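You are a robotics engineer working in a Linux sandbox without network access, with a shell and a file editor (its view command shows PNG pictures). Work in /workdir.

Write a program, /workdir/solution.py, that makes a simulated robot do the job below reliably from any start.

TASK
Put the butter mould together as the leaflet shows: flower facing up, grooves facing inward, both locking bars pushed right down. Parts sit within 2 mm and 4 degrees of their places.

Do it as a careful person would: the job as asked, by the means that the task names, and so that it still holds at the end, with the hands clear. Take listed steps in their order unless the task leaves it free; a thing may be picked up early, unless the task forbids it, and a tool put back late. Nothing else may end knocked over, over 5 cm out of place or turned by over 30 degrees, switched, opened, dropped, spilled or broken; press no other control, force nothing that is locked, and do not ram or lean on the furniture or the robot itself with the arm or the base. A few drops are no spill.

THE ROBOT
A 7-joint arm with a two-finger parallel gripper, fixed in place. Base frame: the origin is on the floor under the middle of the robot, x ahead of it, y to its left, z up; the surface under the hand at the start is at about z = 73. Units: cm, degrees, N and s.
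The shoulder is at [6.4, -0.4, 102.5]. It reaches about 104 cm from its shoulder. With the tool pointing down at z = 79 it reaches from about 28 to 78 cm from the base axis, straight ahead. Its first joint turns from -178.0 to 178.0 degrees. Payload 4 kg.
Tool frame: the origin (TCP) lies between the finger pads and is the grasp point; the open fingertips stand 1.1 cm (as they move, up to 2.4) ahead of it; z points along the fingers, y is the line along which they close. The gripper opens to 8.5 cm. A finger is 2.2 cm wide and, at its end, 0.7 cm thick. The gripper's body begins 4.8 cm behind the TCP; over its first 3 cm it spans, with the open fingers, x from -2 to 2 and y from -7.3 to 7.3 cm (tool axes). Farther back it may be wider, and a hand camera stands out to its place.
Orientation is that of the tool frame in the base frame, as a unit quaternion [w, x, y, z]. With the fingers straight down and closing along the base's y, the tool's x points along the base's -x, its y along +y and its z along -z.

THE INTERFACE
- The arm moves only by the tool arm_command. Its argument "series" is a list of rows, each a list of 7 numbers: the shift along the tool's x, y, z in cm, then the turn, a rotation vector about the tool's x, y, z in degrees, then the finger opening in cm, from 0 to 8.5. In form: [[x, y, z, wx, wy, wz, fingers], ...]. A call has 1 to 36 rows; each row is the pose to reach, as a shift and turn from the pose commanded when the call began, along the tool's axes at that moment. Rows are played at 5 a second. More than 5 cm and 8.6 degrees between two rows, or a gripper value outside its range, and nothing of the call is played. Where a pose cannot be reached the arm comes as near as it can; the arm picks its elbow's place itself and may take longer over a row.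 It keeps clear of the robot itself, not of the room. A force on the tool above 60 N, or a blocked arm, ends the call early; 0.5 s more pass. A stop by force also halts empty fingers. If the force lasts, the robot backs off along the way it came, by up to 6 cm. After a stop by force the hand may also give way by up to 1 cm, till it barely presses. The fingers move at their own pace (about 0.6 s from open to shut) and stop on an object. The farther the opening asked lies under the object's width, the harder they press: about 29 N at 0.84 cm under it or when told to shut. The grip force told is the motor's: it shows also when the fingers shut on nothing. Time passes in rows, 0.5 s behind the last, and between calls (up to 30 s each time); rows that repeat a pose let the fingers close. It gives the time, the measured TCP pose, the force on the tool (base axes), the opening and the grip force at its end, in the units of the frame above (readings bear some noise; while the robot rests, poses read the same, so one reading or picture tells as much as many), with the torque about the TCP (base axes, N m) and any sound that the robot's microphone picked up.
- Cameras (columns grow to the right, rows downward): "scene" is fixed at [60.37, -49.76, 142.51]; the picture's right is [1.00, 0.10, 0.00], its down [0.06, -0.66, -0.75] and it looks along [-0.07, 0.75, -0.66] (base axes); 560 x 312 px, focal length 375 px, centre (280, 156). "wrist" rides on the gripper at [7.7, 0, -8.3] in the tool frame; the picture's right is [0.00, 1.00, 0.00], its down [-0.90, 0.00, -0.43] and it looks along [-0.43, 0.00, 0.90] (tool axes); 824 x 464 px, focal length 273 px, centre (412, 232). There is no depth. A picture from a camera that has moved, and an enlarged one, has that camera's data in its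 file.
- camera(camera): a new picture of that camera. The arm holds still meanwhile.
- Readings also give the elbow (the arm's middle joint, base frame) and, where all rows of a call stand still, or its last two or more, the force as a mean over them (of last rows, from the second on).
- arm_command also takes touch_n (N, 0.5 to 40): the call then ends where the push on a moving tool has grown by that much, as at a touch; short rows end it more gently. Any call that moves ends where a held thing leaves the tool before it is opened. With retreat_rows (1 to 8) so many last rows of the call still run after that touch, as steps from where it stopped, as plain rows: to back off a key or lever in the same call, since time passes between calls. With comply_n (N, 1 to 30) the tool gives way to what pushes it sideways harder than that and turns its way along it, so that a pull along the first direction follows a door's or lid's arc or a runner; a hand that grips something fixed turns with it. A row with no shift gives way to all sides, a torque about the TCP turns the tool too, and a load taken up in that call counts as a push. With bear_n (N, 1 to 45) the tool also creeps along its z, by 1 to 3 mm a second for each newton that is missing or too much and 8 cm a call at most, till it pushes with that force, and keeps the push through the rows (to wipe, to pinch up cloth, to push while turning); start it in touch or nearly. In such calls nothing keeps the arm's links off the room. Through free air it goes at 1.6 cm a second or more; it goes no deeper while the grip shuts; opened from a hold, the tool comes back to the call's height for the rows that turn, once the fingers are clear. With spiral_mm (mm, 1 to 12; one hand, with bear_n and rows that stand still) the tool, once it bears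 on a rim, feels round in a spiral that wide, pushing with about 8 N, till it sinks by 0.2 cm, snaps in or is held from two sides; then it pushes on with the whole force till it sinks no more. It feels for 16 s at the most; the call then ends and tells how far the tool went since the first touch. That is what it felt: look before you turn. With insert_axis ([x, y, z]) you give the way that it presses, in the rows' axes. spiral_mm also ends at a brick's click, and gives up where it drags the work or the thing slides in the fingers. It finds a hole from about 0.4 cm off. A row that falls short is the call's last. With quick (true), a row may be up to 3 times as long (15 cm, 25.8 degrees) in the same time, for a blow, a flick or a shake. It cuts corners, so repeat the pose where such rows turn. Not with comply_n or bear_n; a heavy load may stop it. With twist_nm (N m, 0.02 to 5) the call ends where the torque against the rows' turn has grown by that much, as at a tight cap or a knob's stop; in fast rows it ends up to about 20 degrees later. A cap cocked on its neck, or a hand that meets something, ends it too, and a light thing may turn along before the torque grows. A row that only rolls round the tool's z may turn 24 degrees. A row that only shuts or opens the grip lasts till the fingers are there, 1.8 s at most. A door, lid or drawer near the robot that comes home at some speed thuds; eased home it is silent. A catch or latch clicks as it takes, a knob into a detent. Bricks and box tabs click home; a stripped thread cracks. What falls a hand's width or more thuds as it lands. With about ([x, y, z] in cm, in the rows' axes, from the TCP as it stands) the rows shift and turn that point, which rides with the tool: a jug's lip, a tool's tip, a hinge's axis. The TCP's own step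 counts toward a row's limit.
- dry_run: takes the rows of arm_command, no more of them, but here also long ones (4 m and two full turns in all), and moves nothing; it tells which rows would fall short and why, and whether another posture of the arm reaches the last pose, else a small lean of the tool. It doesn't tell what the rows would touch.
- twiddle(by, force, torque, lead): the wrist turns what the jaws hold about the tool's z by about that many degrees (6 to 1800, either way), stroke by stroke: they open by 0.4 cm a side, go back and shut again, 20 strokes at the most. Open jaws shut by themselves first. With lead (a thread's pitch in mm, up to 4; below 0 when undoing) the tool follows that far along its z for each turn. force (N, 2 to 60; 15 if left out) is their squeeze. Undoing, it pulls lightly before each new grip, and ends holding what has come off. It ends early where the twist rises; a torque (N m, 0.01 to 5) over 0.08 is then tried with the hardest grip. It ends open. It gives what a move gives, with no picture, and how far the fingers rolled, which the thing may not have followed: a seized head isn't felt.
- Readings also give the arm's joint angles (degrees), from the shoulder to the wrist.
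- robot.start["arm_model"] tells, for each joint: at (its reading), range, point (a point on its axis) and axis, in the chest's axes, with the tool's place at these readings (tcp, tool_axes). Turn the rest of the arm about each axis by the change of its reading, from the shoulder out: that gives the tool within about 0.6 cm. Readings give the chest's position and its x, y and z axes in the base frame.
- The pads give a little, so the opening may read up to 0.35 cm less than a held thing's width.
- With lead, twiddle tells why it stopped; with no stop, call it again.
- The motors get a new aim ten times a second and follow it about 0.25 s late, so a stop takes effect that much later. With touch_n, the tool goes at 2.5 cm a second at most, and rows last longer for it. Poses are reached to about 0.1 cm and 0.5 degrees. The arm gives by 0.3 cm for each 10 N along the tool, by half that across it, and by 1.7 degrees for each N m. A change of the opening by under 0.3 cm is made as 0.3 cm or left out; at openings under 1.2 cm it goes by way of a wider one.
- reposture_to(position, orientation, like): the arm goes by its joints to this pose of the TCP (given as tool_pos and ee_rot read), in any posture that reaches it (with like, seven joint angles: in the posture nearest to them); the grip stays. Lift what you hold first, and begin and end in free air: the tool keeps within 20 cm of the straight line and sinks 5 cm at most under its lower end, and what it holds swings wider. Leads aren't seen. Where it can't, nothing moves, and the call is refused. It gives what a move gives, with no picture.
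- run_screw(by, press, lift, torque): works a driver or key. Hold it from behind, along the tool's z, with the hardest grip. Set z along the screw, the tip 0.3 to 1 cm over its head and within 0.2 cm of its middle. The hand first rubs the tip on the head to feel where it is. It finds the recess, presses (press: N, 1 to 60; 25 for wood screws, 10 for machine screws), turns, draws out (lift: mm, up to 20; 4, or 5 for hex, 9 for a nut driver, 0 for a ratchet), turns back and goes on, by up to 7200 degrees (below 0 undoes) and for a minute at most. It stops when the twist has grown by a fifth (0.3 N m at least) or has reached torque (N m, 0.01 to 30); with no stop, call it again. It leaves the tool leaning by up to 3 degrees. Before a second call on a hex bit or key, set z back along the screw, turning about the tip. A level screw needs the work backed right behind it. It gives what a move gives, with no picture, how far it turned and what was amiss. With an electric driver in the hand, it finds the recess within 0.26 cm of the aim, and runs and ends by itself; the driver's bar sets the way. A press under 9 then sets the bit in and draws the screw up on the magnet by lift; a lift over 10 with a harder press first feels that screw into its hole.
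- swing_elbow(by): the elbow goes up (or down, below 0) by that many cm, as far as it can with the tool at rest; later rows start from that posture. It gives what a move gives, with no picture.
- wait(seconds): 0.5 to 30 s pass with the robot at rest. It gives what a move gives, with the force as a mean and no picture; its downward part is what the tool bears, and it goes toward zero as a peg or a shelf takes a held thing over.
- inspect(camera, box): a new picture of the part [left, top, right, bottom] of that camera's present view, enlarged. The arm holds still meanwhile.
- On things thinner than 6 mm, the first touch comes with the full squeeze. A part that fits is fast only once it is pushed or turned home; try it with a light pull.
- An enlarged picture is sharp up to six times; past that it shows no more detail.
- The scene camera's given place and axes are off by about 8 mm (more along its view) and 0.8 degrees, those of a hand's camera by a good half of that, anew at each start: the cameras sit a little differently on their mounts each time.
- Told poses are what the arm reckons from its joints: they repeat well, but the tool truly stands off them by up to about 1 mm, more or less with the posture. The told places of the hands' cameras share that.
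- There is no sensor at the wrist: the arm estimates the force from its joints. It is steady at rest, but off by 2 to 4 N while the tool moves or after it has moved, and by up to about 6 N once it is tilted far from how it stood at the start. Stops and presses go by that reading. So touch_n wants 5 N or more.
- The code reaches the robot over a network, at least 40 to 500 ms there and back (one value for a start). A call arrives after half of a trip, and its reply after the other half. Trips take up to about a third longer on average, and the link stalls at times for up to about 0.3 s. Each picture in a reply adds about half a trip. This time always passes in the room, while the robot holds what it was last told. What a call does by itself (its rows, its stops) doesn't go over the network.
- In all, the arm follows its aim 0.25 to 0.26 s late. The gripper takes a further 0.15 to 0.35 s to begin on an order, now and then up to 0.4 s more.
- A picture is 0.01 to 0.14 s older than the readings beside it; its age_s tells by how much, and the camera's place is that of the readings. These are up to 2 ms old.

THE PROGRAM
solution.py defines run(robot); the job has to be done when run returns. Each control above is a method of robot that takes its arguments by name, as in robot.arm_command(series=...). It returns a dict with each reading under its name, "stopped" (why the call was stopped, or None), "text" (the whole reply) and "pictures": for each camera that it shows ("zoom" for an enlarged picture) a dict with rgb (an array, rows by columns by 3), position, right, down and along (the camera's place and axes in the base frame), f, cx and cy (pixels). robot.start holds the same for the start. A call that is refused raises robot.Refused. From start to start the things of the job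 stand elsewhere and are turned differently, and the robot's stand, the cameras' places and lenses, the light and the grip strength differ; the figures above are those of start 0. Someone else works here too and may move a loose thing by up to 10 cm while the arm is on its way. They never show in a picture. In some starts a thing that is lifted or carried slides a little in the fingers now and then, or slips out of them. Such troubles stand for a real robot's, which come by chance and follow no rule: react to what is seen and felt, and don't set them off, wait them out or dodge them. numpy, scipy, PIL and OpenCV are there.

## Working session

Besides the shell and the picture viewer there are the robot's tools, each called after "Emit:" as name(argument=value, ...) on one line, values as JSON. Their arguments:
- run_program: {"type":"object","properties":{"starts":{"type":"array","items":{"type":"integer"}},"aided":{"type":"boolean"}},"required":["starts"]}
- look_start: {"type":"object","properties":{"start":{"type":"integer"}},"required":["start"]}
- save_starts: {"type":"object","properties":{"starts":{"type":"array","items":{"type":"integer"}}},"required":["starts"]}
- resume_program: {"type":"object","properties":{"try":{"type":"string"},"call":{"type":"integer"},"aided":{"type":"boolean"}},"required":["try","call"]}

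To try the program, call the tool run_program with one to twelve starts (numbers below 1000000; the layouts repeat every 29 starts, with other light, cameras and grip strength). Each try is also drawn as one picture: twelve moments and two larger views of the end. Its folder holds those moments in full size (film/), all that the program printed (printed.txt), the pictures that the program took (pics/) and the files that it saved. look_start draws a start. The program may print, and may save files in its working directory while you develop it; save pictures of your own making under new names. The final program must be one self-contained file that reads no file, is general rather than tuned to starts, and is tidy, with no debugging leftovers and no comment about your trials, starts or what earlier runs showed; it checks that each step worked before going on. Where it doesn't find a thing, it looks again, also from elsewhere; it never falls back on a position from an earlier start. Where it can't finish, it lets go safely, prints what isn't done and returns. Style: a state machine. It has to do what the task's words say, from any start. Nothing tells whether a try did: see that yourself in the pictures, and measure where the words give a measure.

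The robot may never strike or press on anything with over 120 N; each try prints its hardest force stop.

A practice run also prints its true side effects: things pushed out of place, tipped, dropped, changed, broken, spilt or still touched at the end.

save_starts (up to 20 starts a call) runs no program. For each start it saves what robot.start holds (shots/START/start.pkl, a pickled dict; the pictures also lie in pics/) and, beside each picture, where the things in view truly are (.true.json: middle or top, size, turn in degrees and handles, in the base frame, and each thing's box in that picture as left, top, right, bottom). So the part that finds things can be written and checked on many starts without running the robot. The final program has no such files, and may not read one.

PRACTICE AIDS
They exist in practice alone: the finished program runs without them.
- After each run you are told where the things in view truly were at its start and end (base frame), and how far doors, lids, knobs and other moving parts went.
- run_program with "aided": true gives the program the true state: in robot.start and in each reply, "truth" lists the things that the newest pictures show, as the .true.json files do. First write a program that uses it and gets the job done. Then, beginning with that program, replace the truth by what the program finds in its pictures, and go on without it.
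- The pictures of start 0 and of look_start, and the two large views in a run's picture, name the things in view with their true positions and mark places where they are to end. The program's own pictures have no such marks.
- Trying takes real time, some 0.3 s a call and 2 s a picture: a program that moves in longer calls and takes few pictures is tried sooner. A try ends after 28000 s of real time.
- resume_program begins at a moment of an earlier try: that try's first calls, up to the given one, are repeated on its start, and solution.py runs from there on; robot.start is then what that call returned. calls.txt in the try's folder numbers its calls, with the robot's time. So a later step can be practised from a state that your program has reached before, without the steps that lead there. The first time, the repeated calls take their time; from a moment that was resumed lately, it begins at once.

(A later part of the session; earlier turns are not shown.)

```bash
cd /workdir && wc -l src/* && cat dev/build.sh && cat src/1_geometry.py
```

```text
  255 src/1_geometry.py
  397 src/2_vision.py
  237 src/3_arm.py
  309 src/4_table.py
  300 src/5_plan.py
  413 src/6_job.py
 1911 total
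cd /workdir; cat src/*.py "$@" > solution.py; python -c "import ast;ast.parse(open('solution.py').read())"
import itertools
from dataclasses import dataclass, replace
from enum import Enum, auto
from functools import lru_cache

import cv2
import numpy as np
from scipy.spatial import cKDTree
from scipy.spatial.transform import Rotation

# ----------------------------------------------------------------------------
# Poses: 4 x 4 matrices, in cm and degrees
# ----------------------------------------------------------------------------


def pose(shift=(0, 0, 0), turn=(0, 0, 0)):
    """The pose with this shift and this rotation vector."""
    result = np.eye(4)
    result[:3, 3] = shift
    result[:3, :3] = Rotation.from_rotvec(np.array(turn, float), degrees=True).as_matrix()
    return result


def as_vector(p):
    """Shift and rotation vector of a pose, as six numbers."""
    return np.r_[p[:3, 3], Rotation.from_matrix(p[:3, :3]).as_rotvec(degrees=True)]


def inverse(p):
    result = np.eye(4)
    result[:3, :3] = p[:3, :3].T
    result[:3, 3] = -p[:3, :3].T @ p[:3, 3]
    return result


def between(a, b):
    """The step from pose a to pose b, in a's axes, as six numbers."""
    return as_vector(inverse(a) @ b)


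def apply(p, points):
    return np.asarray(points, float) @ p[:3, :3].T + p[:3, 3]


def raised(p, height):
    return pose((0, 0, height)) @ p


def bearing(vector):
    return np.degrees(np.arctan2(vector[1], vector[0]))


def turn_onto(a, b):
    """The shortest rotation vector that takes direction a to direction b."""
    axis = np.cross(a, b)
    return axis / (norm(axis) + 1e-12) * np.degrees(np.arctan2(norm(axis), np.dot(a, b)))


def wrap(angle):
    return (angle + 180) % 360 - 180


def norm(vectors):
    return np.linalg.norm(vectors, axis=-1)


def ramp(value, low, high):
    """0 at low, 1 at high and linear in between."""
    return np.clip((value - low) / (high - low), 0, 1)


# ----------------------------------------------------------------------------
# Shapes: x is along a part, y across it (the way the fingers close), z is up
# ----------------------------------------------------------------------------


def box(length, width, bottom, top, x=0.0, y=0.0):
    return np.array([[x - length / 2, y - width / 2, bottom], [x + length / 2, y + width / 2, top]])


def corners(b):
    return np.array(list(itertools.product(*b.T)))


def box_skin(b, step):
    """Points all over a box's surface."""
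    axes = [np.linspace(lo, hi, int(np.ceil((hi - lo) / step)) + 1) for lo, hi in b.T]
    points = np.stack(np.meshgrid(*axes, indexing="ij"), -1).reshape(-1, 3)
    return points[(np.isclose(points, b[0]) | np.isclose(points, b[1])).any(1)]


def box_distance(points, b):
    """Distance of points from a box; negative inside."""
    outside = np.maximum(b[0] - points, points - b[1])
    return norm(np.maximum(outside, 0)) + np.minimum(outside.max(-1), 0)


def pierced(points, eye, boxes):
    """Which of the lines from the points to the eye pass through one of the boxes."""
    ray = (eye - points + 1e-9)[:, None]
    a = (boxes[:, 0] + 0.015 - points[:, None]) / ray
    b = (boxes[:, 1] - 0.015 - points[:, None]) / ray
    enter, leave = np.minimum(a, b).max(-1), np.maximum(a, b).min(-1)
    return ((leave > enter) & (leave > 0) & (enter < 1)).any(1)


class Shape:
    """Solid boxes less cut boxes, with points along its outer edges and on its faces.

    Annexes are boxes that the hand keeps clear of, but that are not looked for in pictures.
    """

    def __init__(self, name, solids, cuts=(), annexes=(), tone="light", bevel=0.12, step=0.4):
        self.name, self.tone, self.bevel, self.step = name, tone, bevel, step
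        self.solids, self.bulk = np.array(solids), list(solids) + list(annexes)
        self.bounds = np.array([self.solids[:, 0].min(0), self.solids[:, 1].max(0)])
        self.centre = self.bounds.mean(0)
        self.size = self.bounds[1] - self.bounds[0]
        every = np.array(list(solids) + list(cuts))
        grid = [np.unique(every[:, :, axis].round(5)) for axis in range(3)]
        middles = np.stack(np.meshgrid(*[(g[1:] + g[:-1]) / 2 for g in grid], indexing="ij"), -1)
        filled = np.zeros(middles.shape[:3], bool)
        for i, b in enumerate(every):
            filled[box_distance(middles, b) < 0] = i < len(solids)
        self.cells = np.array([[[grid[a][i[a] + k] for a in range(3)] for k in (0, 1)]
                               for i in np.argwhere(filled)])
        self._sample_edges(grid, np.pad(filled, 1).astype(int))
        self._sample_faces()
        self.skin = np.concatenate([box_skin(b, 2 * step) for b in self.solids])

    def contains(self, points):
        points = points[..., None, :]
        return ((points >= self.cells[:, 0]) & (points <= self.cells[:, 1])).all(-1).any(-1)

    def _sample_edges(self, grid, filled):
        samples = []
        for a in range(3):
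            b, c = (a + 1) % 3, (a + 2) % 3
            cells = filled.transpose(a, b, c)[1:-1]
            for j, k in itertools.product(range(len(grid[b])), range(len(grid[c]))):
                start = 0
                for around, run in itertools.groupby(cells[:, j:j + 2, k:k + 2].tolist()):
                    end, around = start + len(list(run)), np.array(around)
                    low, high, start = grid[a][start], grid[a][end], end
                    if around.sum() != 1:
                        continue
                    normals = np.zeros((2, 3))
                    normals[0, b] = around[0].sum() - around[1].sum()
                    normals[1, c] = around[:, 0].sum() - around[:, 1].sum()
                    count, label = max(1, int((high - low) / self.step)), len(samples)
                    for along in np.linspace(low, high, count + 2)[1:-1]:
                        point = np.roll([along, grid[b][j], grid[c][k]], a)
                        samples.append((point, np.eye(3)[a], normals, label))
        self.points, self.tangents, self.normals, self.labels = map(np.array, zip(*samples))

    def _sample_faces(self):
        points, normals = [], []
        for cell, axis, side in itertools.product(self.cells, range(3), (0, 1)):
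            lines = [np.linspace(lo, hi, int((hi - lo) / (2 * self.step)) + 3)[1:-1] for lo, hi in cell.T]
            lines[axis] = [cell[side, axis]]
            normal = np.eye(3)[axis] * (2 * side - 1)
            face = np.array(list(itertools.product(*lines)))
            if box_distance(face[0] + 0.01 * normal, self.cells.transpose(1, 0, 2)).min() > 0:
                points.append(face)
                normals.append(np.tile(normal, (len(face), 1)))
        self.face_points, self.face_normals = np.concatenate(points), np.concatenate(normals)


BASE_TOP, SLOT_DEPTH, SLOT_Y, TENON = 2.2, 1.0, 3.5, 0.6
BOARD_HEIGHT, GROOVE_X, NOTCH_X, NOTCH_DEPTH = 7.2, 5.46, 7.39, 1.0
REST_FLOOR, REST_Y = 0.8, 3.0
SIDES = (-1, 1)

BASE = Shape("base", [box(21.2, 12, 0, BASE_TOP)],
             [box(18.08, 1.48, BASE_TOP - SLOT_DEPTH, BASE_TOP, y=s * SLOT_Y) for s in SIDES]
             + [box(6.08, 3.08, BASE_TOP - 0.8, BASE_TOP)],
             [box(2.2, 2.2, 0, 0.8, y=s * 7.1) for s in SIDES], step=0.5)
FLOWER = Shape("flower block", [box(9.8, 5.5, TENON, 2.2), box(6, 3, 0, TENON)], tone="dark")
LONG = Shape("long board", [box(17.95, 1.4, 0, BOARD_HEIGHT)],
             [box(1.08, 0.5, 0, BOARD_HEIGHT, x=s * GROOVE_X, y=0.45) for s in SIDES]
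             + [box(1.28, 1.4, BOARD_HEIGHT - NOTCH_DEPTH, BOARD_HEIGHT, x=s * NOTCH_X) for s in SIDES])
SHORT = Shape("end board", [box(6.5, 1.0, 0, 6.2)], step=0.3)
BAR = Shape("locking bar", [box(11.2, 1.2, 0, 3)],
            [box(1.48, 1.2, 0, NOTCH_DEPTH, x=s * SLOT_Y) for s in SIDES], tone="dark", step=0.3)
LONG_REST = Shape("rest", [box(10, 9.6, 0, 2.4)], [box(10, 1.56, REST_FLOOR, 2.4, y=s * REST_Y) for s in SIDES])
SHORT_REST = Shape("rest", [box(4.8, 9.5, 0, 2.4)], [box(4.8, 1.16, REST_FLOOR, 2.4, y=s * REST_Y) for s in SIDES])
LEAFLET = Shape("leaflet", [box(42, 0.3, 0.5, 30.5)], annexes=[box(42, 6, 0.5, 28, y=3)],
                tone="any", bevel=0, step=1.2)
LEAFLET_LEAN = 30


class Body:
    """A shape at a pose in the room."""

    def __init__(self, shape, where):
        self.shape, self.pose = shape, where

    @property
    def centre(self):
        return apply(self.pose, self.shape.centre)

    @property
    def corners(self):
        return apply(self.pose, corners(self.shape.bounds))

    @property
    def skin(self):
        return apply(self.pose, self.shape.skin)

    def distance(self, points):
        local = apply(inverse(self.pose), points)
        return np.min([box_distance(local, b) for b in self.shape.bulk], axis=0)

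    def overlaps(self, other):
        """Whether the two would have to share the same room."""
        return any(b.shape.contains(apply(inverse(b.pose) @ a.pose, a.shape.face_points - 0.3 * a.shape.face_normals))
                   .mean() > 0.04 for a, b in ((self, other), (other, self)))

    def hides(self, points, eye):
        to_local = inverse(self.pose)
        points, eye = apply(to_local, points), apply(to_local, eye)
        hidden = pierced(points, eye, self.shape.bounds[None])
        hidden[hidden] = pierced(points[hidden], eye, self.shape.cells)
        return hidden


def fingertip(gap):
    """How far the fingertips stand ahead of the TCP; they swing forward as they shut."""
    return np.sqrt(5.75 ** 2 - (gap / 2 - 0.57) ** 2) - 3.3


def finger_boxes(gap):
    """Pads, knuckles and links of both fingers, in the tool frame; the pads come first."""
    tip, inner = fingertip(gap), gap / 2
    pieces = [(1.1, inner, inner + 0.8, tip - 3.75, tip),
              (1.1, inner + 0.7, inner + 1.4, tip - 3.75, tip - 1.3),
              (1.4, inner + 0.1, inner + 2.2, tip - 5.2, tip - 3.75),
              (1.4, inner + 1.0, inner + 3.2, tip - 5.9, tip - 4.4),
              (2.0, min(inner, 0.7), inner + 1.5, -7.8, tip - 4.6 if gap < 3.5 else -4.8),
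              (2.0, inner, inner + 1.5, -7.8, tip - 3.8),
              (1.4, 3.0, max(6.3, inner + 3.2), -9.5, tip - 5.6)]
    return np.array([box(2 * half, high - low, back, front, y=side * (low + high) / 2)
                     for half, low, high, back, front in pieces for side in SIDES])


HAND_BOXES = np.array([box(4, 8.6, -8.5, -6.2), box(8, 8.6, -15, -8.3), box(9.4, 9.4, -36, -14),
                       box(4.4, 3.2, -11.8, -7.3, x=8.3), box(5, 9.4, -19, -13.5, x=6),
                       box(2.6, 4.4, -14.5, -8.8, x=-4.9)])
HAND_SKIN = np.concatenate([box_skin(b, 1.5) for b in HAND_BOXES])


@lru_cache(maxsize=None)
def hand_skin(gap, pads=True):
    """Points all over the hand, in the tool frame."""
    return np.concatenate([box_skin(b, 0.8) for b in finger_boxes(gap)[0 if pads else 4:]] + [HAND_SKIN])
```

```bash
cd /workdir && cat src/2_vision.py
```

```text
# ----------------------------------------------------------------------------
# Vision: the shapes' edges are fitted to the pictures
# ----------------------------------------------------------------------------

FLARE = 20  # added to pixel values before their logarithm is taken, to keep the grain of dark spots down


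def camera_pose(picture):
    result = pose(picture["position"])
    axes = np.c_[picture["right"], picture["down"], picture["along"]]
    result[:3, :3] = Rotation.from_matrix(axes).as_matrix()
    return result


class Camera:
    """One camera: its told place on what carries it, the error of that place, and its colour cast."""

    def __init__(self, name, picture, carrier=np.eye(4)):
        self.name, self.picture = name, picture
        self.mount, self.error = inverse(carrier) @ camera_pose(picture), np.eye(4)
        self.cast = np.array([-0.09, -0.01])

    def window(self, points, carrier):
        """The part of the picture that shows these points; without points, all of it."""
        size = np.array(self.picture["rgb"].shape[1::-1])
        if points is None:
            return [0, 0, *size.tolist()]
        local = apply(inverse(carrier @ self.mount @ self.error), points)
        pixels = local[:, :2] / np.maximum(local[:, 2:], 1) * self.picture["f"]
        pixels += [self.picture["cx"], self.picture["cy"]]
        low = np.clip(pixels.min(0) - size / 80, 0, size - size / 6)
        high = np.clip(pixels.max(0) + size / 80, low + size / 6, size)
        return [int(v) for v in (*low, *high)]


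class View:
    """One picture. Its drift is the small error of the camera's pose at that moment."""

    def __init__(self, picture, camera):
        self.camera, self.told, self.drift = camera, camera_pose(picture), np.eye(4)
        self.f, self.middle = picture["f"], np.array([picture["cx"], picture["cy"]]) - 0.5
        self.image = cv2.GaussianBlur(np.log(picture["rgb"].astype(np.float32) + FLARE), (0, 0), 0.8)
        self.size = np.array(self.image.shape[1::-1])
        self.clear = np.ones(self.image.shape[:2], np.float32)
        self.table_level = self.over_table = None

    @property
    def pose(self):
        return self.told @ self.camera.error @ self.drift

    @property
    def tool(self):
        """The tool's true pose when the hand camera took this view."""
        return self.pose @ inverse(self.camera.mount @ self.camera.error)

    def mask(self, pieces):
        """Leaves out what these convex pieces of the robot cover; each is given by points."""
        mask = np.zeros(self.image.shape[:2], np.uint8)
        for points in pieces:
            pixels, depth = self.project(points)
            if (depth > 0.5).sum() > 2:
                cv2.fillConvexPoly(mask, cv2.convexHull(pixels[depth > 0.5].astype(np.int32)), 1)
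        self.clear = 1 - cv2.dilate(mask, np.ones((5, 5), np.uint8)).astype(np.float32)

    def mask_fingers(self, gap):
        boxes = [*finger_boxes(gap), HAND_BOXES[0] + [[0, 0, 0], [0.6, 0, 0]]]
        self.mask(apply(self.tool, box_skin(b + [[-0.12], [0.12]], 2.0)) for b in boxes)

    def project(self, points):
        local = apply(inverse(self.pose), points)
        return local[..., :2] / np.maximum(local[..., 2:], 0.1) * self.f + self.middle, local[..., 2]

    def at_heights(self, pixels, heights):
        """The points at these heights that lie behind these pixels."""
        eye, rays = self.pose[:3, 3], (pixels - self.middle) / self.f @ self.pose[:3, :2].T + self.pose[:3, 2]
        return eye + (np.subtract(heights, eye[2]) / np.minimum(rays[..., 2], -0.1))[..., None] * rays

    @staticmethod
    def read(image, pixels, method=cv2.INTER_LINEAR):
        """The image's values at these pixels; zero outside it."""
        if pixels.size == 0:
            return np.zeros(pixels.shape[:-1] + image.shape[2:])
        where = np.clip(pixels, -9, 9999).astype(np.float32).reshape(len(pixels), -1, 2)
        return cv2.remap(image, where, None, method).reshape(pixels.shape[:-1] + image.shape[2:])

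    def in_frame(self, pixels, depth):
        inside = ((pixels > 5) & (pixels < self.size - 6)).all(-1) & (depth > 2)
        return inside & (self.read(self.clear, pixels) > 0.99)

    def shows(self, points, bodies):
        """Which points are in the picture and behind neither a finger nor a body."""
        seen = self.in_frame(*self.project(points))
        eye = self.pose[:3, 3]
        for body in bodies:
            seen[seen] = ~body.hides(points[seen], eye)
        return seen

    def tone(self, colours, name):
        """How far these colours are those of light wood, dark wood or any wood: 0 to 1."""
        vivid = np.maximum(1.14 * (1 - FLARE * np.exp(-colours[..., 1])), 0.5)
        red = (colours[..., 0] - colours[..., 1]) / vivid - self.camera.cast[0]
        yellow = (colours[..., 1] - colours[..., 2]) / vivid - self.camera.cast[1]
        wood = ramp(red + yellow, 0.18, 0.34)
        if name == "wood" or self.table_level is None:
            return wood
        light = ramp(colours[..., 1] - self.table_level + 3 * (yellow - red), -0.45, -0.05)
        return wood * (light if name == "light" else 1 - light)


def edge_field(image, blur):
    """Edge strength (0 to 1) as a vector at twice the edge's angle, so that both polarities agree."""
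    dx = cv2.Sobel(image, cv2.CV_32F, 1, 0, scale=1 / 8)
    dy = cv2.Sobel(image, cv2.CV_32F, 0, 1, scale=1 / 8)
    field = np.dstack([(dx * dx - dy * dy).sum(2), 2 * (dx * dy).sum(2)])
    field = cv2.GaussianBlur(field, (0, 0), 0.7)
    strength = norm(field)[..., None] + 1e-12
    return cv2.GaussianBlur(field / strength ** 0.5 / (strength ** 0.5 + 0.05), (0, 0), blur)


def doubled(normals):
    return np.stack([normals[..., 0] ** 2 - normals[..., 1] ** 2, 2 * normals[..., 0] * normals[..., 1]], -1)


def rounded_edges(body, eye):
    """Where the body's bevelled edges appear from the eye, in the body's frame."""
    shape = body.shape
    facing = np.einsum("nij,nj->ni", shape.normals, apply(inverse(body.pose), eye) - shape.points)
    share = np.where((facing > 0).all(1, keepdims=True), 1.0, abs(facing[:, ::-1]) + 1e-9)
    share /= norm(share)[:, None]
    return shape.points + shape.bevel * np.einsum("ni,nij->nj", share - 1, shape.normals)


def screen_normals(view, points, tangents):
    """Pixels, depths, unit normals and pixels per cm of edge points."""
    pixels, depth = view.project(points)
    along = (view.project(points + 0.01 * tangents)[0] - pixels) / 0.01
    scale = norm(along) + 1e-9
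    return pixels, depth, along[..., ::-1] * [1, -1] / scale[..., None], scale


def edge_response(view, field, points, tangents):
    """How far the picture has an edge at each of these points, running along its tangent."""
    pixels, _, normals, _ = screen_normals(view, points, tangents)
    return (view.read(field, pixels) * doubled(normals)).sum(-1)


def find_edges(view, pixels, normals, radius):
    """Offset (pixels) and strength of the likeliest edge along each normal, within about the radius."""
    offsets = np.arange(-1, 1.001, 1 / 32)[None] * np.maximum(2 * radius + 1.5, 8)[:, None]
    spacing = offsets[:, 1] - offsets[:, 0]
    line = pixels[:, None] + offsets[..., None] * normals[:, None]
    along = (normals[:, ::-1] * [1, -1])[:, None]
    profile = sum(view.read(view.image, line + k * along, cv2.INTER_CUBIC) for k in (-2, 0, 2)) / 3
    slope = norm(np.gradient(profile, axis=1)) / spacing[:, None]
    peaks = (slope >= np.roll(slope, 1, 1)) & (slope > np.roll(slope, -1, 1)) & (slope > 0.012)
    peaks &= (abs(offsets) < 2 * radius[:, None]) & (view.read(view.clear, line) > 0.99)
    merit = peaks * slope ** 0.7 * np.exp(-0.5 * (offsets / radius[:, None]) ** 2)
    rows, best = np.arange(len(pixels)), 1 + merit[:, 1:-1].argmax(1)
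    before, peak, after = (slope[rows, best + k] for k in (-1, 0, 1))
    fraction = np.clip(0.5 * (before - after) / (before - 2 * peak + after - 1e-9), -1, 1)
    return offsets[rows, best] + fraction * spacing, peak * (merit[rows, best] > 0)


def match_edges(view, bodies, others, radius):
    """For each body, its edge points that stand alone in the view, and where the picture has them."""
    eye, parts = view.pose[:3, 3], []
    for i, body in enumerate(bodies):
        shape = body.shape
        seen = view.shows(apply(body.pose, shape.points), list(bodies) + list(others))
        local = rounded_edges(body, eye)[seen]
        pixels, depth, normals, scale = screen_normals(
            view, apply(body.pose, local), shape.tangents[seen] @ body.pose[:3, :3].T)
        parts.append((np.full(len(local), i), shape.labels[seen] + 10000 * i, local,
                      pixels, depth, normals, scale * shape.step))
    owner, label, local, pixels, depth, normals, spacing = map(np.concatenate, zip(*parts))
    if len(pixels) < 8:
        return []
    near = cKDTree(pixels).query(pixels, 7)[1]
    apart = pixels[near] - pixels[:, None]
    crowded = ((label[near] != label[:, None]) & (abs((normals[near] * normals[:, None]).sum(-1)) > 0.9)
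               & (abs((apart * normals[:, None]).sum(-1)) < 2.2) & (norm(apart) < spacing[:, None] + 2))
    usable = ~crowded.any(1) & (spacing > 0.8)
    offset, strength = find_edges(view, pixels, normals, np.clip(radius * view.f / depth, 1.0, 24))
    matches = []
    for i, body in enumerate(bodies):
        own = usable & (owner == i)
        if own.any():
            matches.append((body, local[own], pixels[own] + offset[own, None] * normals[own],
                            normals[own], offset[own], strength[own], view.f / depth[own]))
    return matches


def fit(views, free, fixed=(), others=(), radii=(0.3, 0.2, 0.12, 0.08), drift=None, calibrate=False):
    """Adjusts poses until the model's edges lie on those in the views.

    free maps bodies to the expected size of their six pose errors. Fixed bodies are matched but stay
    where they are; others only hide things. With drift (six sizes again) each view's pose is adjusted
    too, and with calibrate the hand camera's mounting error.
    """
    unknowns = [(body, "pose", body.pose, spread) for body, spread in free.items()]
    if drift is not None:
        unknowns += [(view, "drift", np.eye(4), drift) for view in views]
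    if calibrate:
        unknowns.append((views[0].camera, "error", np.eye(4), [0.5] * 3 + [0.6] * 3))
    slots = {u[0]: slice(6 * i, 6 * i + 6) for i, u in enumerate(unknowns)}
    stiffness = 1 / np.concatenate([u[3] for u in unknowns]) ** 2
    for radius in radii:
        blocks = []
        for view in views:
            to_camera = inverse(view.pose)
            for body, local, _, normals, offset, strength, scale in match_edges(
                    view, list(free) + list(fixed), others, radius):
                placed = to_camera @ body.pose
                point = apply(placed, local)
                pull = np.c_[normals, -(normals * point[:, :2]).sum(1) / point[:, 2]] * scale[:, None]
                rows = np.zeros((len(local), len(stiffness)))
                if body in slots:
                    own = pull @ placed[:3, :3]
                    rows[:, slots[body]] = np.c_[own, np.radians(np.cross(local, own))]
                for thing in (view, view.camera):
                    if thing in slots:
                        rows[:, slots[thing]] = -np.c_[pull, np.radians(np.cross(point, pull))]
                weight = strength / (strength + 0.04) / (0.6 + (0.03 * scale) ** 2)
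                blocks.append((rows, offset, weight, np.maximum(0.4 * radius * scale, 0.5)))
        if not blocks:
            return
        rows, offset, weight, tolerance = map(np.concatenate, zip(*blocks))
        strayed = np.concatenate([between(prior, getattr(thing, name)) for thing, name, prior, _ in unknowns])
        step = np.zeros(len(stiffness))
        for slack in (3, 2, 1.4, 1, 1):
            robust = weight / (1 + ((rows @ step - offset) / (slack * tolerance)) ** 2)
            step = np.linalg.solve(rows.T @ (rows * robust[:, None]) + np.diag(stiffness),
                                   rows.T @ (robust * offset) - stiffness * strayed)
        for thing, name, _, _ in unknowns:
            setattr(thing, name, getattr(thing, name) @ pose(*step[slots[thing]].reshape(2, 3)))


def edge_support(views, body, others):
    """The share of the body's visible edges that the views have."""
    edges = [ramp(strength, 0.012, 0.04) * ramp(abs(offset) - 0.03 * scale, 1.2, 0.5)
             for view in views for *_, offset, strength, scale in match_edges(view, [body], others, 0.1)]
    return float(np.concatenate(edges).mean()) if sum(map(len, edges)) >= 20 else 0.0


def support(views, body, others=()):
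    """How well the views bear the body out, 0 to 1: its edges must be there, and its colour."""
    shape, tones = body.shape, []
    points = apply(body.pose, shape.face_points)
    for view in views:
        seen = view.shows(points, [body] + list(others))
        colours = view.read(view.image, view.project(points[seen])[0])
        upward, flanks = shape.face_normals[seen] @ body.pose[2, :3] > 0.7, view.tone(colours, "wood")
        if shape.tone == "dark" and view.table_level is not None:
            flanks = np.maximum(flanks, ramp(view.table_level - colours[:, 1], 0.45, 0.7))
        tones.append(np.where(upward, view.tone(colours, shape.tone), flanks))
    if sum(map(len, tones)) < 4:
        return 0.0
    colour = 1 if shape.tone == "any" else ramp(np.concatenate(tones).mean(), 0.3, 0.75)
    return edge_support(views, body, others) * float(colour)


def search_upright(views, shape, floor, centre, reach, count, others=()):
    """Likeliest poses of a shape that stands on a level floor, by the outline of its top."""
    cell, radius, top = 0.25, norm(shape.size) / 2, shape.bounds[1, 2]
    on_top = shape.points[:, 2] > top - 0.01
    outline, tangents = shape.points[on_top], shape.tangents[on_top]
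    faces = shape.face_points[shape.face_points[:, 2] > top - 0.01]

    half = int(radius / cell) + 2
    line = np.arange(-int(reach / cell) - half, int(reach / cell) + half + 1) * cell
    plane = np.dstack([*np.meshgrid(centre[0] + line, centre[1] + line), np.full([len(line)] * 2, floor + top)])
    total, count_seen = np.zeros(plane.shape, np.float32), np.zeros(plane.shape[:2], np.float32)
    for view in views:
        pixels, depth = view.project(plane)
        seen = view.in_frame(pixels, depth)
        for body in others:
            seen[seen] = ~body.hides(plane[seen], view.pose[:3, 3])
        seen = cv2.erode(seen.astype(np.float32), np.ones((3, 3)))
        shrink = view.f * cell / max(np.median(depth), 10)
        flat = view.read(cv2.GaussianBlur(view.image, (0, 0), max(0.3 * shrink, 0.1)), pixels)
        total += seen[..., None] * np.dstack([edge_field(flat, 0.7), view.tone(flat, shape.tone) - 0.5])
        count_seen += seen
    evidence = total / (count_seen[..., None] + 0.3)

    best = np.full([len(line) - 2 * half] * 2, -9.0, np.float32)
    best_yaw = np.zeros_like(best)
    for yaw in np.arange(0, 180, min(5, 20 / radius)):
        turn = pose(turn=(0, 0, yaw))
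        template = np.zeros((2 * half + 1, 2 * half + 1, 3), np.float32)
        x, y = np.rint(apply(turn, outline)[:, :2] / cell + half).astype(int).T
        np.add.at(template[..., :2], (y, x), -doubled(apply(turn, tangents)) / len(outline))
        x, y = np.rint(apply(turn, faces)[:, :2] / cell + half).astype(int).T
        np.add.at(template[..., 2], (y, x), 0.5 / len(faces))
        score = cv2.matchTemplate(evidence, template, cv2.TM_CCORR)
        best_yaw[score > best] = yaw
        best = np.maximum(best, score)
    peaks = np.argwhere(best == cv2.dilate(best, np.ones((7, 7))))
    peaks = peaks[np.argsort(-best[tuple(peaks.T)])[:count]]
    return [pose((*plane[y + half, x + half, :2], floor), (0, 0, best_yaw[y, x])) for y, x in peaks]


def search_poses(views, shape, poses, others=(), blur=0.15):
    """The one of these similar poses, the first being typical, at which the shape's edges fit the views best."""
    poses, scores = np.array(poses), 0
    typical = Body(shape, poses[0])
    for view in views:
        seen = view.shows(apply(typical.pose, shape.points), [typical] + list(others))
        if not seen.any():
            continue
        depth = np.median(view.project(apply(typical.pose, shape.points[seen]))[1])
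        field = edge_field(view.image, float(np.clip(blur * view.f / depth, 1, 8))) * view.clear[..., None]
        points = np.einsum("pij,nj->pni", poses[:, :3, :3], shape.points[seen]) + poses[:, None, :3, 3]
        tangents = np.einsum("pij,nj->pni", poses[:, :3, :3], shape.tangents[seen])
        scores = scores + edge_response(view, field, points, tangents).sum(1)
    return poses[np.argmax(scores)] if np.ndim(scores) else typical.pose


# A part that has fallen may lie in any way. It is found from straight edges that several views agree on.


def strange_lines(view, bodies, count):
    """The longest straight edges of wood over the table that belong to none of the bodies."""
    strange = view.over_table * np.uint8(view.clear)
    for body in bodies:
        points = apply(body.pose, body.shape.points)
        seen = view.shows(points, bodies)
        half = 0.6 * body.shape.step * body.shape.tangents[seen] @ body.pose[:3, :3].T
        pixels = view.project(np.stack([points[seen] - half, points[seen] + half], 1))[0]
        cv2.polylines(strange, list(np.rint(pixels).astype(np.int32)), False, 0, 5)
    detector = cv2.createLineSegmentDetector(quant=1.2)
    found = [detector.detect(np.uint8((view.image[..., c] - 2.9) * 93))[0] for c in (0, 2)]
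    lines = np.concatenate([np.zeros((0, 1, 4))] + [f for f in found if f is not None]).reshape(-1, 2, 2)
    chosen = []
    for a, b in lines[np.argsort(-norm(lines[:, 1] - lines[:, 0]))]:
        pixels, aside = np.linspace(a, b, 12), 3 * (b - a)[::-1] * [1, -1] / norm(b - a)
        if len(chosen) < count and view.read(strange, pixels).mean() > 0.5 and max(
                view.tone(view.read(view.image, pixels + s * aside), "wood").mean() for s in SIDES) > 0.5:
            chosen.append((a, b))
            cv2.line(strange, np.rint(a).astype(int), np.rint(b).astype(int), 0, 3)
    return chosen


def strange_edges(views, fields, bodies, floor, longest):
    """Those lines as pairs of points in the room, at the heights where the other views have them too."""
    heights, shares = floor + np.arange(0, 20, 0.25), np.linspace(0.1, 0.9, 6)[:, None]
    edges = []
    for view in views:
        for line in strange_lines(view, bodies, 20):
            a, b = np.broadcast_arrays(view.at_heights(line[0], heights)[None],
                                       view.at_heights(line[1], heights)[:, None])
            likely = (norm(b - a) > 1.5) & (norm(b - a) < longest + 0.5)
            if likely.any():
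                a, along = a[likely], (b - a)[likely]
                points = a[:, None] + shares * along[:, None]
                score = sum(edge_response(other, field, points, along[:, None]).mean(1)
                            for other, field in zip(views, fields) if other is not view)
                best = score.argmax()
                if min(body.distance(points[best]).max() for body in bodies) > 0.3:
                    edges.append((score[best] * norm(along[best]) ** 0.3, a[best], a[best] + along[best]))
    return [edge[1:] for edge in sorted(edges, key=lambda edge: -edge[0])[:24]]


def search_fallen(views, shape, floor, count, others):
    """Likeliest poses, in any stance, of the shape's main block: it has a corner at an end of a strange edge."""
    fields = [edge_field(view.image, 2.0) * view.clear[..., None] for view in views]
    block = Shape("block", shape.solids[:1], step=shape.size.max() / 9)
    size, poses = block.size, []
    for edge in strange_edges(views, fields, others, floor, size.max()):
        length = norm(edge[1] - edge[0])
        for (a, b), order in itertools.product((edge, edge[::-1]), map(list, itertools.permutations(range(3)))):
            if 0.3 * size[order[0]] < length < size[order[0]] + 0.5:
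                first = Rotation.from_rotvec(turn_onto([1, 0, 0], b - a), degrees=True)
                axes = (first * Rotation.from_euler("x", np.arange(0, 360, 4)[:, None], degrees=True)).as_matrix()
                where = np.tile(np.eye(4), (len(axes), 1, 1))
                where[:, :3, order] = axes * np.linalg.det(np.eye(3)[order])
                where[:, :3, 3] = a + axes @ (size[order] / 2 - [0.05, 0.08, 0.08]) - where[:, :3, :3] @ block.centre
                poses += list(where[(where[:, 2, :3] @ corners(block.bounds).T + where[:, 2, 3:]).min(1) > floor - 0.6])
    if not poses:
        return []
    poses, scores = np.array(poses), 0
    points = np.einsum("pij,nj->pni", poses[:, :3, :3], block.points) + poses[:, None, :3, 3]
    tangents = np.einsum("pij,nj->pni", poses[:, :3, :3], block.tangents)
    middles = poses[:, :3, :3] @ block.centre + poses[:, :3, 3]
    inner = (points[:, ::3] - middles[:, None]) * 0.7 + middles[:, None]
    for view, field in zip(views, fields):
        eyes = np.einsum("pij,pi->pj", poses[:, :3, :3], view.pose[:3, 3] - poses[:, :3, 3])
        facing = (np.einsum("nij,pnj->pni", block.normals, eyes[:, None] - block.points) > 0).any(-1)
        wood = view.tone(view.read(view.image, view.project(inner)[0]), "wood").mean(1)
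        scores = scores + wood * (edge_response(view, field, points, tangents) * facing).sum(1) / facing.sum(1)
    outlines, best = abs(points - middles[:, None]).max(1), []
    while len(best) < count and scores.max() > 0:
        i = scores.argmax()
        best.append(poses[i])
        scores[norm(middles - middles[i]) + norm(outlines - outlines[i]) < 0.8] = 0
    return best
```

```bash
cd /workdir && cat src/3_arm.py
```

```text
# ----------------------------------------------------------------------------
# The arm: reach, paths and pictures
# ----------------------------------------------------------------------------

DOWN = pose(turn=(180, 0, 0))
OPEN = 8.5
ROLL_LIMIT = 195


class Trouble(Exception):
    """A step could not be done as planned."""


def tool_pose(position, azimuth, lean=(0, 0, 0)):
    """Fingers down with the camera toward the azimuth, then leant by a level rotation vector."""
    return pose(position, lean) @ pose(turn=(0, 0, azimuth)) @ DOWN


def lean_and_azimuth(tool):
    lean = turn_onto([0, 0, -1], tool[:3, 2])
    return lean, bearing((pose(turn=-lean) @ tool)[:3, 0])


def withdrawn(tool, distance):
    """The tool moved upward in the plane of its pads."""
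    up = np.array([0, 0, 1]) - tool[2, 1] * tool[:3, 1]
    return pose(distance * up / norm(up)) @ tool


def steep(tool):
    """Whether the fingers point downward enough for work on the table."""
    return tool[2, 2] < -0.48 and abs(tool[2, 1]) < 0.72


class Arm:
    """Moves the tool, keeps the newest readings and takes pictures."""

    def __init__(self, robot):
        self.robot, self.opening, self.holding = robot, OPEN, False
        self._note(robot.start)
        self.aim = self.tool
        model = robot.start["arm_model"]
        joints = np.array(model["point"]) + robot.start["chest position"]
        self.shoulder = np.r_[joints[0, :2], joints[1, 2]]
        self.upper_arm, self.forearm = norm(joints[3] - joints[1]), norm(joints[5] - joints[3])
        self.hand_length = norm(np.array(model["tcp"]) - model["point"][5])
        self.camera = Camera("wrist", robot.start["pictures"]["wrist"], self.tool)
        self.scene = Camera("scene", robot.start["pictures"]["scene"])

    def _note(self, reply):
        w, x, y, z = reply["ee_rot"]
        self.tool = pose(reply["tool_pos"], Rotation.from_quat([x, y, z, w]).as_rotvec(degrees=True))
        self.force, self.gap = np.array(reply["contact_force"]), reply["finger_gap"]
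        self.first_joint, *_, self.last_joint = reply["joint angles"]
        self.told_elbow = np.array(reply["elbow"])

    # Reach

    def wrist(self, tool):
        return tool[:3, 3] - self.hand_length * tool[:3, 2]

    def elbow(self, tool):
        """Where the elbow is when it is up."""
        line = self.wrist(tool) - self.shoulder
        length = norm(line)
        along = (length ** 2 + self.upper_arm ** 2 - self.forearm ** 2) / (2 * length)
        up = np.cross(np.cross(line, [0, 0, 1]), line)
        height = np.sqrt(max(self.upper_arm ** 2 - along ** 2, 0))
        return self.shoulder + along * line / length + height * up / norm(up)

    def links(self, tool):
        """Points along the middle of the upper arm and the forearm."""
        elbow = self.elbow(tool)
        return np.r_[np.linspace(self.shoulder, elbow, 12), np.linspace(elbow, self.wrist(tool), 10)]

    def reaches(self, tool, spare=0.0):
        line = self.wrist(tool) - self.shoulder
        bend = norm(turn_onto(self.wrist(tool) - self.elbow(tool), tool[:3, 2]))
        return (norm(line) < self.upper_arm + self.forearm - 0.7 - spare
                and norm(line[:2]) > 23 + 3 * spare and bend < 114 - spare)

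    def nearby(self, point):
        """Level shifts toward and away from the shoulder, the shortest first."""
        inward = (self.shoulder - point) * [1, 1, 0]
        return [side * distance * inward / norm(inward) for distance in np.arange(0, 30, 0.5) for side in SIDES]

    def in_reach(self, tool):
        """The pose, moved level as far as needed to reach it."""
        moved = (pose(shift) @ tool for shift in self.nearby(self.wrist(tool)))
        return next((p for p in moved if self.reaches(p, 0.3)), tool)

    def outward(self, point):
        return bearing(point - self.shoulder)

    def roll(self, tool):
        """About the last joint's angle at this pose: 0 with the camera on the side away from the robot."""
        return wrap(lean_and_azimuth(tool)[1] - self.outward(self.wrist(tool)))

    # Paths

    def trace(self, waypoints, stride=2.5):
        """Closely spaced poses from the aim through the waypoints, turning as the last joint allows."""
        poses, roll = [], self.last_joint + wrap(self.roll(self.tool) - self.last_joint)
        for a, b in zip([self.aim, *waypoints], waypoints):
            (lean_a, azimuth_a), (lean_b, azimuth_b) = lean_and_azimuth(a), lean_and_azimuth(b)
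            new_roll = roll + wrap(self.roll(b) - roll)
            if abs(new_roll) > max(ROLL_LIMIT, abs(roll) + 12):
                new_roll -= 360 * np.sign(new_roll)
            turn = new_roll - roll + wrap(self.outward(self.wrist(b)) - self.outward(self.wrist(a)))
            turn += wrap(azimuth_b - azimuth_a - turn)
            shift, lean = b[:3, 3] - a[:3, 3], lean_b - lean_a
            count = int(np.ceil(max(norm(shift) / stride, (abs(turn) + norm(lean)) / 7.5, 0.1)))
            poses += [tool_pose(a[:3, 3] + t * shift, azimuth_a + t * turn, lean_a + t * lean)
                      for t in np.arange(1, count + 1) / count]
            roll = new_roll
        return poses

    def play(self, poses, opening=None, **options):
        """Runs through the poses. Returns why the arm stopped early, or None."""
        self.opening = self.opening if opening is None else float(np.clip(opening, 0, OPEN))
        poses = list(poses)
        while poses:
            rows = [between(self.aim, p) for p in poses[:36]]
            count = next((i for i, row in enumerate(rows) if norm(row[3:]) > 170), len(rows))
            series = [[*map(float, row), self.opening] for row in rows[:count]]
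            reply = self.robot.arm_command(series=series, **options)
            self._note(reply)
            stopped = self._follow(poses[:count], reply["stopped"], in_touch=bool(options))
            if self.holding and self.gap < self.opening + 0.3:
                self.holding = False
                raise Trouble("the part slipped out of the fingers")
            if stopped:
                return stopped
            poses = poses[count:]
        return None

    def _follow(self, poses, stopped, in_touch):
        """Keeps the aim at the pose that the robot takes as commanded, from which the next rows count."""
        miss = between(poses[-1], self.tool)
        if stopped and "row's line" in stopped:
            path = [np.linspace(a, b, 20) for a, b in zip([self.aim, *poses], poses)]
            self.aim = min(np.concatenate(path), key=lambda p: norm(p[:3, 3] - self.tool[:3, 3]))
            self.aim = pose(*as_vector(self.aim).reshape(2, 3))
        elif stopped or norm(miss[:3]) > 2 or norm(miss[3:]) > 4:
            self.aim, stopped = self.tool, stopped or "fell short"
        else:
            share = 0 if in_touch else 1 if norm(miss[:3]) > 0.12 else 0.4
            self.aim = poses[-1] @ pose(*(share * miss).reshape(2, 3))
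        return stopped

    def move(self, *waypoints, stride=2.5, **options):
        poses = self.trace(waypoints, stride)
        return self.play(poses + poses[-1:] * 2, **options)

    def keep_elbow_up(self):
        """The elbow wanders sideways over many moves; this brings it back to where the plans have it."""
        wanted = self.elbow(self.tool)
        if norm(wanted - self.told_elbow) > 10:
            self._note(self.robot.swing_elbow(by=float(max(wanted[2] - self.told_elbow[2], 0) + 2)))
            self.aim = self.tool

    @property
    def twisted(self):
        """Whether the first joint points far from the tool, so that it would soon run into its end."""
        return abs(wrap(self.first_joint - self.outward(self.wrist(self.tool)))) > 60

    def untwist(self):
        """Goes by the joints into the plain posture, with the elbow up and the fingers down."""
        outward, roll = float(self.outward(self.aim[:3, 3])), float(np.clip(self.last_joint, -110, 110))
        goal = self.in_reach(tool_pose(self.aim[:3, 3], outward + roll))
        orientation = np.roll(Rotation.from_matrix(goal[:3, :3]).as_quat(), 1)
        self._note(self.robot.reposture_to(position=goal[:3, 3].tolist(), orientation=orientation.tolist(),
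                                           like=[outward, 25, 0, 75, 0, 80, roll]))
        self.aim = self.tool

    def rise_to(self, height):
        self.move(self.in_reach(raised(self.aim, max(height - self.aim[2, 3], 0))))

    def set_fingers(self, opening):
        self.play([self.aim] * 6, opening)

    def feel_in(self):
        """Lets a part that bears on the rim of its joint feel its way in."""
        self.play([self.aim], bear_n=10, spiral_mm=2.5, insert_axis=(-self.aim[2, :3]).tolist())
        self.aim = self.tool

    def rub(self, shift):
        """Moves by this shift while bearing down, so that what is under the fingertips comes along."""
        self.move(pose(shift) @ self.aim, stride=0.5, bear_n=8)
        self.aim = self.tool

    def true_up(self, target):
        """Gives the tool the target's turn. Small turns come out rough, so it goes by way of a larger one."""
        for _ in range(5):
            if norm(between(target, self.tool)[3:]) < 0.26:
                break
            self.play([target @ pose(turn=(0.6, 0.6, 0.6))] * 2 + [target] * 3)

    def unturned(self, target, point):
        """The pose that puts this point of the tool frame where the target has it, without any turn."""
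        result = self.aim.copy()
        result[:3, 3] = apply(target, point) - self.tool[:3, :3] @ point
        return result

    # Pictures

    def vantage(self, target, eye, roll):
        """A pose within reach, with the camera near the eye, that has the target well clear of the fingers."""
        sight = np.array([-np.sin(np.radians(14)), 0, np.cos(np.radians(14))])
        for shift in self.nearby(eye):
            azimuth = self.outward(eye) + roll
            lean = turn_onto(apply(tool_pose((0, 0, 0), azimuth), sight), target - eye - shift)
            tool = tool_pose(eye + shift, azimuth, lean) @ pose(-self.camera.mount[:3, 3])
            if self.reaches(tool, 1.5):
                return tool
        raise Trouble("no place to look from is within reach")

    def _view(self, camera, points, carrier):
        reply = self.robot.inspect(camera=camera.name, box=camera.window(points, carrier))
        return View(reply["pictures"]["zoom"], camera)

    def snap(self, points=None):
        """A view of the hand camera; with points, enlarged so that they fill it."""
        view = self._view(self.camera, points, self.tool)
        view.mask_fingers(self.gap)
        return view

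    def snap_scene(self, points=None):
        """The same for the fixed camera."""
        view = self._view(self.scene, points, np.eye(4))
        ball = 6.5 * np.array([p / norm(p) for p in box_skin(box(2, 2, -1, 1), 1.0)])
        joints = [self.shoulder, self.told_elbow, self.wrist(self.tool)]
        view.mask([apply(self.tool, corners(b)) for b in (*finger_boxes(self.gap), *HAND_BOXES)]
                  + [np.r_[a + ball, b + ball] for a, b in zip(joints, joints[1:])])
        return view
```

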